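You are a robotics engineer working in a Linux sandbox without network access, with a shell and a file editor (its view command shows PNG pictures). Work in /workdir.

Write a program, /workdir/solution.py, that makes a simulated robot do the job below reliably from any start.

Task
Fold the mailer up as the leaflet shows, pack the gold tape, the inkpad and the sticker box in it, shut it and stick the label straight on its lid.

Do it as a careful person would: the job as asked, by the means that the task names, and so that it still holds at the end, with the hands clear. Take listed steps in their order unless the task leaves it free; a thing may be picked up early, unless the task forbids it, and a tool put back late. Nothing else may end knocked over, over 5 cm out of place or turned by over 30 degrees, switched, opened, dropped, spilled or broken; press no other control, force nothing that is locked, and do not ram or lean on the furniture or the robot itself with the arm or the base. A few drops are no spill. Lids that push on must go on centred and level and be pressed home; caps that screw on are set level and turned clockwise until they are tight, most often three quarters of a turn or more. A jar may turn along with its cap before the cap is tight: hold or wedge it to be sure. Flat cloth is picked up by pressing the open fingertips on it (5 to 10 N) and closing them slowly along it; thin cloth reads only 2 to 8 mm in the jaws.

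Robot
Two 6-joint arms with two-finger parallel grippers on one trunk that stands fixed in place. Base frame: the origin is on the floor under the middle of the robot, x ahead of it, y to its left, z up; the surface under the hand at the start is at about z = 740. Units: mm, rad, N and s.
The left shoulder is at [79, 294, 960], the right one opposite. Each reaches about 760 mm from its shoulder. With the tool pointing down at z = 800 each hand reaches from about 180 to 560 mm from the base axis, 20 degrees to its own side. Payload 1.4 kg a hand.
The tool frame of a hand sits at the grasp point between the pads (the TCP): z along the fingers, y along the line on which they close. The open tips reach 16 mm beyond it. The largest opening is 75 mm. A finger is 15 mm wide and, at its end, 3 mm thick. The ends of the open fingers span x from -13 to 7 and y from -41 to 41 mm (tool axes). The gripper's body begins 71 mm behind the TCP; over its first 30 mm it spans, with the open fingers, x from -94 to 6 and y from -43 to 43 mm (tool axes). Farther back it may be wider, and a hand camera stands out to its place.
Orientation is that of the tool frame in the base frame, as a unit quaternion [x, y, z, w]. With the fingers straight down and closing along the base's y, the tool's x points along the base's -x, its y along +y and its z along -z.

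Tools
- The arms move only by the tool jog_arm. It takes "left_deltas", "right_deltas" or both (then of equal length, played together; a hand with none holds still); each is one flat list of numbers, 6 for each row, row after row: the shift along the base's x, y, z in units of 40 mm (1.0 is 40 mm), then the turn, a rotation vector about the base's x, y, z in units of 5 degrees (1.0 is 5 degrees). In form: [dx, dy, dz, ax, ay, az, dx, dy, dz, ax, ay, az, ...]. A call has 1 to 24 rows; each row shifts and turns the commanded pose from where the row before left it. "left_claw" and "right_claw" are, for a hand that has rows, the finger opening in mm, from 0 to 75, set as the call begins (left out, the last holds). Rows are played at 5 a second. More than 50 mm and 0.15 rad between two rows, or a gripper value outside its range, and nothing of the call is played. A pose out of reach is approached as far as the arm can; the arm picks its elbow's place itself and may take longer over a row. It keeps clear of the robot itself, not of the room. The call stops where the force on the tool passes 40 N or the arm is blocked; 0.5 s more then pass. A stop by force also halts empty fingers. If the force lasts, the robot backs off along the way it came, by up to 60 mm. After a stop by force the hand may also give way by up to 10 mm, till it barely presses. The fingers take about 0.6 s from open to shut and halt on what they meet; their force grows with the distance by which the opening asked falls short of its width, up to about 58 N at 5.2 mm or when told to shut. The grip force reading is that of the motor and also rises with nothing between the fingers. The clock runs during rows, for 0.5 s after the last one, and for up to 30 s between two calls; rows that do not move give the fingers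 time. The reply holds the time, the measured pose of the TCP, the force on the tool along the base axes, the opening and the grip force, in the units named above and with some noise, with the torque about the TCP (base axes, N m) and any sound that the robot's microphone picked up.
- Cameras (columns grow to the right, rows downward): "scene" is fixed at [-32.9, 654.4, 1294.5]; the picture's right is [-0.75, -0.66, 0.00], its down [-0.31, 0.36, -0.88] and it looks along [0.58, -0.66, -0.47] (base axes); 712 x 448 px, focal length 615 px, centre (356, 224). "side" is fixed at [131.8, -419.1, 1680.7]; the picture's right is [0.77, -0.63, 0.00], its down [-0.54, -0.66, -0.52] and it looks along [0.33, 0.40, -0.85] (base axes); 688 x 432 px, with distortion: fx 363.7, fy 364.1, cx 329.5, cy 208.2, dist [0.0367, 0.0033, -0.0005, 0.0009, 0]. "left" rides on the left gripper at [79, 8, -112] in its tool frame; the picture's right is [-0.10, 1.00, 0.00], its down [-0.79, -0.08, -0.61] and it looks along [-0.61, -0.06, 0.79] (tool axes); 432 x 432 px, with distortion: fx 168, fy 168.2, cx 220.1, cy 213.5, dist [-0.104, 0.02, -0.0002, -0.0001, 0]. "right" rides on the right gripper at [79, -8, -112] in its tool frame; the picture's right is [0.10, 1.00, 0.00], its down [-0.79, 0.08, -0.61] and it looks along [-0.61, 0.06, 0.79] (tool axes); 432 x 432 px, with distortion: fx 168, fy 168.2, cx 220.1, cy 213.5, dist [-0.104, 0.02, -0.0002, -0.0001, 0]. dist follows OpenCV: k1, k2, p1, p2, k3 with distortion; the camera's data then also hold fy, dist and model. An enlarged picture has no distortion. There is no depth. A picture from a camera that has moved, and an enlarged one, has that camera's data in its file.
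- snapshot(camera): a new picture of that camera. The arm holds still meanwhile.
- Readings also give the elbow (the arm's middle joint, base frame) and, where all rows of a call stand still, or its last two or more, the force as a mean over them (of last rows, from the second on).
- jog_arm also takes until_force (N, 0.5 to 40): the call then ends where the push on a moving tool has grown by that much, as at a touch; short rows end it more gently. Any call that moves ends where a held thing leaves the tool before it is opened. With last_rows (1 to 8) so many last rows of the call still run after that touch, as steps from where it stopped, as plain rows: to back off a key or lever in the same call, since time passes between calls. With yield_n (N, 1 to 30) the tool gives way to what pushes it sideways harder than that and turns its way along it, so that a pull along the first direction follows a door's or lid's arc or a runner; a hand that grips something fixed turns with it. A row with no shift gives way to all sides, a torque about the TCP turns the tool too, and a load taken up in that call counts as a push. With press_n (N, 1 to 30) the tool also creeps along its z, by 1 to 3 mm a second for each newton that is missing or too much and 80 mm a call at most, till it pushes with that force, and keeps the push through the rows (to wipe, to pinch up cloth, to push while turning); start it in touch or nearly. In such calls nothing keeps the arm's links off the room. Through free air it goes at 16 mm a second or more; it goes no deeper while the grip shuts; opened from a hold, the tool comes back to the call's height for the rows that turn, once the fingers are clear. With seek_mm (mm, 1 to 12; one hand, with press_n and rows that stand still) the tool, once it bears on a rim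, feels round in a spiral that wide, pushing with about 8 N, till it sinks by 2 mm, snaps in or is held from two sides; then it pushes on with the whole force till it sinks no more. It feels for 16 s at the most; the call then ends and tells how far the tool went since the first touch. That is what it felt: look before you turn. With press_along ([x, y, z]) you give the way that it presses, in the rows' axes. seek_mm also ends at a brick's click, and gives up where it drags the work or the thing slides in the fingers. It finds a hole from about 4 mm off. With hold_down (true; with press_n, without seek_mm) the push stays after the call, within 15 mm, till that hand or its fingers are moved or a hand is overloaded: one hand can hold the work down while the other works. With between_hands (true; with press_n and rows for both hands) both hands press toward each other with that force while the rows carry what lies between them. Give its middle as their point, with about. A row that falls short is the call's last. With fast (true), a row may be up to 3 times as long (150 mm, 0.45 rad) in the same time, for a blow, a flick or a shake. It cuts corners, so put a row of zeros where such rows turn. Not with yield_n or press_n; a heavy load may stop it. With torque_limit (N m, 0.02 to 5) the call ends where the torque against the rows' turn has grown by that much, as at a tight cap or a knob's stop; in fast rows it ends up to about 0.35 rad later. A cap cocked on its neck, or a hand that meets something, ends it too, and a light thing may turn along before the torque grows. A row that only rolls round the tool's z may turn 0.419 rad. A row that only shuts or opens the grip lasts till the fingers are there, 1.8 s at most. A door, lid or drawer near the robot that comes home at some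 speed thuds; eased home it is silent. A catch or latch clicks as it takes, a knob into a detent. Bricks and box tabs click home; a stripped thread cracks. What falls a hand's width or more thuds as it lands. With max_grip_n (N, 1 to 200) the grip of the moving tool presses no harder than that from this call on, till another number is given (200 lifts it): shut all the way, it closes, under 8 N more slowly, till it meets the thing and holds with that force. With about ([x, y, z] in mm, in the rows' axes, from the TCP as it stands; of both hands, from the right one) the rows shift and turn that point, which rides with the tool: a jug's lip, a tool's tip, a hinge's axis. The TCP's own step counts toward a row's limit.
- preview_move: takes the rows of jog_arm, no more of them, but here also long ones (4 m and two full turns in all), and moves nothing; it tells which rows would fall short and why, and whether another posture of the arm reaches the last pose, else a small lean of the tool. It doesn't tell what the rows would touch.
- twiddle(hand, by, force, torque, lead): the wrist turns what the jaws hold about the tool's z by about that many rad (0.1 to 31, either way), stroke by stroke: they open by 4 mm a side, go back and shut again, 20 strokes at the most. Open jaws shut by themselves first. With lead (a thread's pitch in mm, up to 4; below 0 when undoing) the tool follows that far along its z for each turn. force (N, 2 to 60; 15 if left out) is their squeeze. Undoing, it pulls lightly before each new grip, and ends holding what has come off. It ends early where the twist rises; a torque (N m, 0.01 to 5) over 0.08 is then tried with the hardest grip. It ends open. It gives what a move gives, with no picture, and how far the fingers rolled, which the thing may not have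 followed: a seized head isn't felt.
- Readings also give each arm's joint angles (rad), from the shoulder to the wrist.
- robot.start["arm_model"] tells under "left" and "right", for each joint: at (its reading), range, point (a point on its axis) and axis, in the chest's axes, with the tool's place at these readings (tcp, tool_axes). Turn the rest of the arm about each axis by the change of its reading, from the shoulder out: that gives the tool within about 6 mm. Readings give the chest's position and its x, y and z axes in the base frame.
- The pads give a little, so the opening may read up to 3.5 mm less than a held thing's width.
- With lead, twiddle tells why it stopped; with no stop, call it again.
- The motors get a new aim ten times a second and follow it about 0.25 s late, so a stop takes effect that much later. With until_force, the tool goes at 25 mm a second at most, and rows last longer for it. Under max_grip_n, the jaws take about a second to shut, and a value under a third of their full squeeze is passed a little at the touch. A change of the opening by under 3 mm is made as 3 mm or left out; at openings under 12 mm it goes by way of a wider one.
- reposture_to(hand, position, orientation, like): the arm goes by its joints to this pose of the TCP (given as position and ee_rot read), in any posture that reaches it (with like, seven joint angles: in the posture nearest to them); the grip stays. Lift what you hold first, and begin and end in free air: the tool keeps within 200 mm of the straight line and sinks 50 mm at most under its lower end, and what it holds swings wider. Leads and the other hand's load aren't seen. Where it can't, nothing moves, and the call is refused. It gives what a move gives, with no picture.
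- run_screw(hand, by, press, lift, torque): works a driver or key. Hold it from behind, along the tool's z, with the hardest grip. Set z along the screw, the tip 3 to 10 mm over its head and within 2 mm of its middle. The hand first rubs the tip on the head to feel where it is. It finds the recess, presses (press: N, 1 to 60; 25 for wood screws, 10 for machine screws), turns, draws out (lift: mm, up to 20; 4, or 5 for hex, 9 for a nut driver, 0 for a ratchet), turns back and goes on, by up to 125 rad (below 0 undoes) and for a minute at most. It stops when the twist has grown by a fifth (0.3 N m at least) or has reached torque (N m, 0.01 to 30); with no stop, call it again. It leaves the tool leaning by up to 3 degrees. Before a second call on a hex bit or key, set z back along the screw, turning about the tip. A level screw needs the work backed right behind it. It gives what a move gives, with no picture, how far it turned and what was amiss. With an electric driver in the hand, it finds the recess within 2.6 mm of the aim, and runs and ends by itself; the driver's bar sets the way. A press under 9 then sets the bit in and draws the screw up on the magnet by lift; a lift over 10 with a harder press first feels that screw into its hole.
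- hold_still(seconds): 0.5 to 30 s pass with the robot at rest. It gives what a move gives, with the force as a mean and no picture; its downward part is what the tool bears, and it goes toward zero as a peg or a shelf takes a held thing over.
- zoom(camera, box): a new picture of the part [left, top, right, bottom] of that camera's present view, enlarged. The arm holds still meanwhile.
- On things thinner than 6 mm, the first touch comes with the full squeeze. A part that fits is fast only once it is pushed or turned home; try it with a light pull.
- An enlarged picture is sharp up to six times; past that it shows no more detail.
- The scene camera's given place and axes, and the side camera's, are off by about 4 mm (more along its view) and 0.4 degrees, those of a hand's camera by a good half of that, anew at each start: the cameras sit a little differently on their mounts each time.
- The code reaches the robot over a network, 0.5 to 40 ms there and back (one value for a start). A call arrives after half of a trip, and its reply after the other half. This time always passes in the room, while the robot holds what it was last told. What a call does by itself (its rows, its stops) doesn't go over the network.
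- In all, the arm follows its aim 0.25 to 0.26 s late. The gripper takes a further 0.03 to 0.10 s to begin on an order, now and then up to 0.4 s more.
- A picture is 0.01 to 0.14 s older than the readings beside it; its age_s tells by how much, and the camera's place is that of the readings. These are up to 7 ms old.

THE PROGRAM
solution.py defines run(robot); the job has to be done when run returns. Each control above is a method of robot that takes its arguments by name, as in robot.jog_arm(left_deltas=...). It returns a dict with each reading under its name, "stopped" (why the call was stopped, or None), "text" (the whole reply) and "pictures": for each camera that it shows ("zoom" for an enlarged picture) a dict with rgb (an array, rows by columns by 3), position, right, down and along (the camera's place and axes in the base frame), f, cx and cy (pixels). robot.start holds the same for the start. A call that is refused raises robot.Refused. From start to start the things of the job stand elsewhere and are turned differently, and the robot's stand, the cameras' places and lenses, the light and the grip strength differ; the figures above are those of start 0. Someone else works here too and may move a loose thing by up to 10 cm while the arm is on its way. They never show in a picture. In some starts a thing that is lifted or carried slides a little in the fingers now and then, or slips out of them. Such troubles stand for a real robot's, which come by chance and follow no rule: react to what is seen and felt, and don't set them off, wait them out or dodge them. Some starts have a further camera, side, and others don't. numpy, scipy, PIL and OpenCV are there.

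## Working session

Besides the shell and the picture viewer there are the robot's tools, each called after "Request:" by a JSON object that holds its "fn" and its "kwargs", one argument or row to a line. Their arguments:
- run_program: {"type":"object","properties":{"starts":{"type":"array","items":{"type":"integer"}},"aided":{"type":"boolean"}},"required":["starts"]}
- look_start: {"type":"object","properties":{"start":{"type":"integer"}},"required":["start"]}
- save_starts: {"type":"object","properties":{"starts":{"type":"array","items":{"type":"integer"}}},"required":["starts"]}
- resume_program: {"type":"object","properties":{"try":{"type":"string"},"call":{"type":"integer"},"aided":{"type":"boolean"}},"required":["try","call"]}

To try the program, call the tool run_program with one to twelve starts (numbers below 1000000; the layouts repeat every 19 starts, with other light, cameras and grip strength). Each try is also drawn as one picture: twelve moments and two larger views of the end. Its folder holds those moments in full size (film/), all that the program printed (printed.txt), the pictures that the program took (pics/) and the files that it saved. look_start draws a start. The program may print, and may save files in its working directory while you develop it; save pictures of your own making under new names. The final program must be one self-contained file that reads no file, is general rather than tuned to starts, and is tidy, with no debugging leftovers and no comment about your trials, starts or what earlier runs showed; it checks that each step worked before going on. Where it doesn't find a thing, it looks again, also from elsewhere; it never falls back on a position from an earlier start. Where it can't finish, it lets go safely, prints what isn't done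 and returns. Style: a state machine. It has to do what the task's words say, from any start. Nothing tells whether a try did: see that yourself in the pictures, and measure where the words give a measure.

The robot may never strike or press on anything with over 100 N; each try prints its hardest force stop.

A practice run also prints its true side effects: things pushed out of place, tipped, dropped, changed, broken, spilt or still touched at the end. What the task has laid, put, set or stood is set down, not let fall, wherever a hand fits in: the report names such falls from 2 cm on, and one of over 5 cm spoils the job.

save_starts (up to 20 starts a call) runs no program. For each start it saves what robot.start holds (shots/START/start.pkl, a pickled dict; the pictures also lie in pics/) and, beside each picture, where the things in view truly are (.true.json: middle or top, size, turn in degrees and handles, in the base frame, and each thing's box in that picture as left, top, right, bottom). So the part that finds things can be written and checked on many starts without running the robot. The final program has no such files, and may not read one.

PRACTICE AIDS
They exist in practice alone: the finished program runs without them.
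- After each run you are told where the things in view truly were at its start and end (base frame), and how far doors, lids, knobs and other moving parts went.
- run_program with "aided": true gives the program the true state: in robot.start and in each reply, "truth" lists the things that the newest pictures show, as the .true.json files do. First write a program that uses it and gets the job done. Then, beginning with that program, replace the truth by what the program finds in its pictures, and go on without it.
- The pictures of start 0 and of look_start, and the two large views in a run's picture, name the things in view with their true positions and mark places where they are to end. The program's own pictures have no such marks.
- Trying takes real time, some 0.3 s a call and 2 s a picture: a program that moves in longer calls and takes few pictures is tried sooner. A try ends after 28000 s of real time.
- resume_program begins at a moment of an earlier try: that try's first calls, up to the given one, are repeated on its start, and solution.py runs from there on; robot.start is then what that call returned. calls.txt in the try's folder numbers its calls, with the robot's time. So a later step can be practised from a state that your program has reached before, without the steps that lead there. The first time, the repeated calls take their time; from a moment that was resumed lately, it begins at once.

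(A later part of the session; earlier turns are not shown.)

View /tmp/m.png

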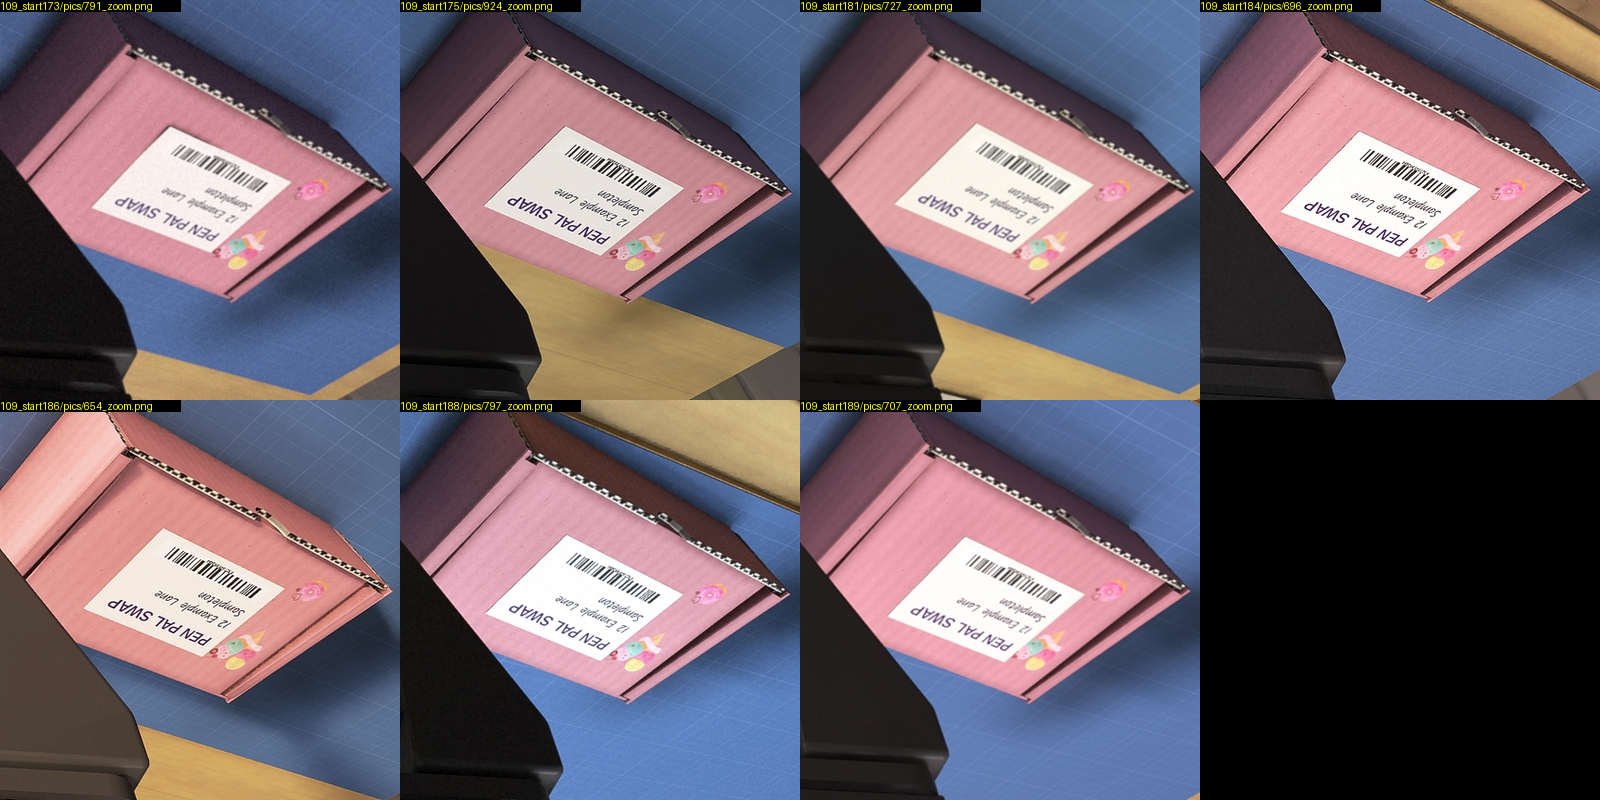

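View /tmp/m6.png

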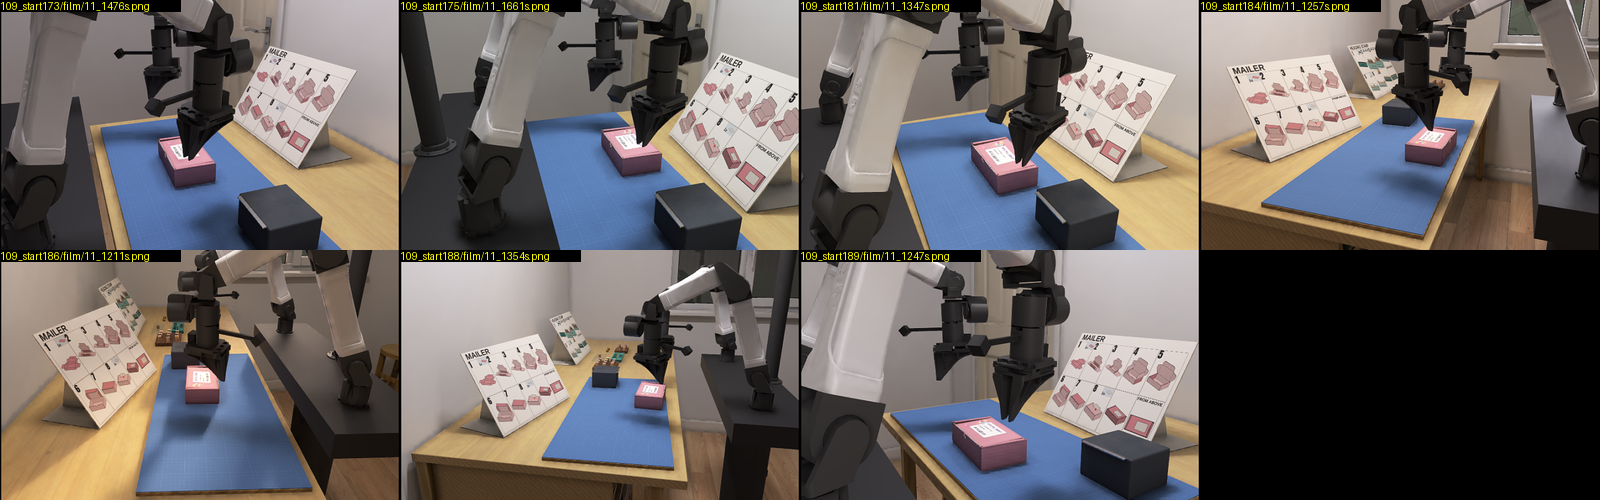

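```bash
cd /workdir && python3 - <<'E'
from PIL import Image, ImageDraw
import glob
ds=sorted(glob.glob('runs/108_start*'))+sorted(glob.glob('runs/109_start*'))
M=Image.new('RGB',(5*380,4*270))
for k,d in enumerate(ds):
    f=sorted(glob.glob(d+'/pics/*_zoom.png'))[-1]
    i=Image.open(f).convert('RGB').crop((80,122,328,298)).resize((380,270),Image.LANCZOS)
    ImageDraw.Draw(i).text((3,3),d[-3:],fill=(0,0,0))
    M.paste(i,((k%5)*380,(k//5)*270))
M.save('/tmp/m7.png')
E
```

```text
(no output)
```

View /tmp/m7.png

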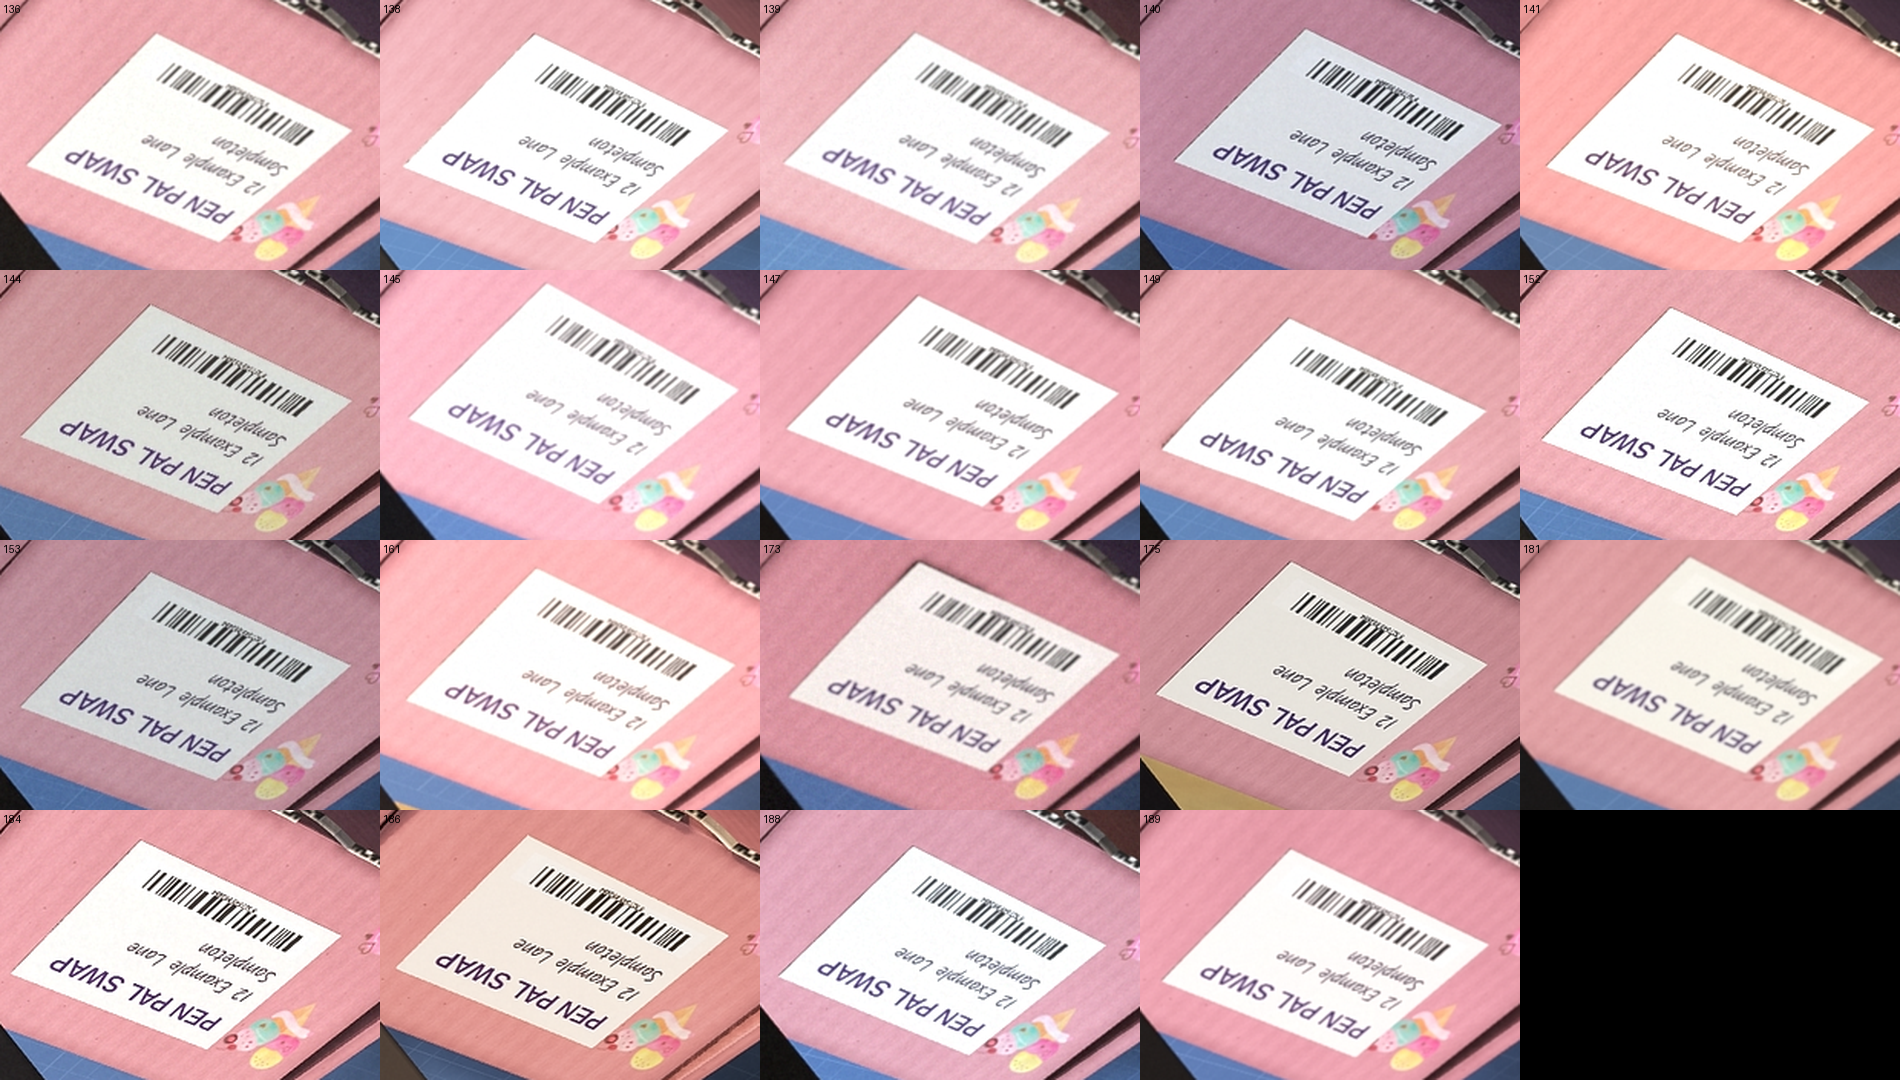

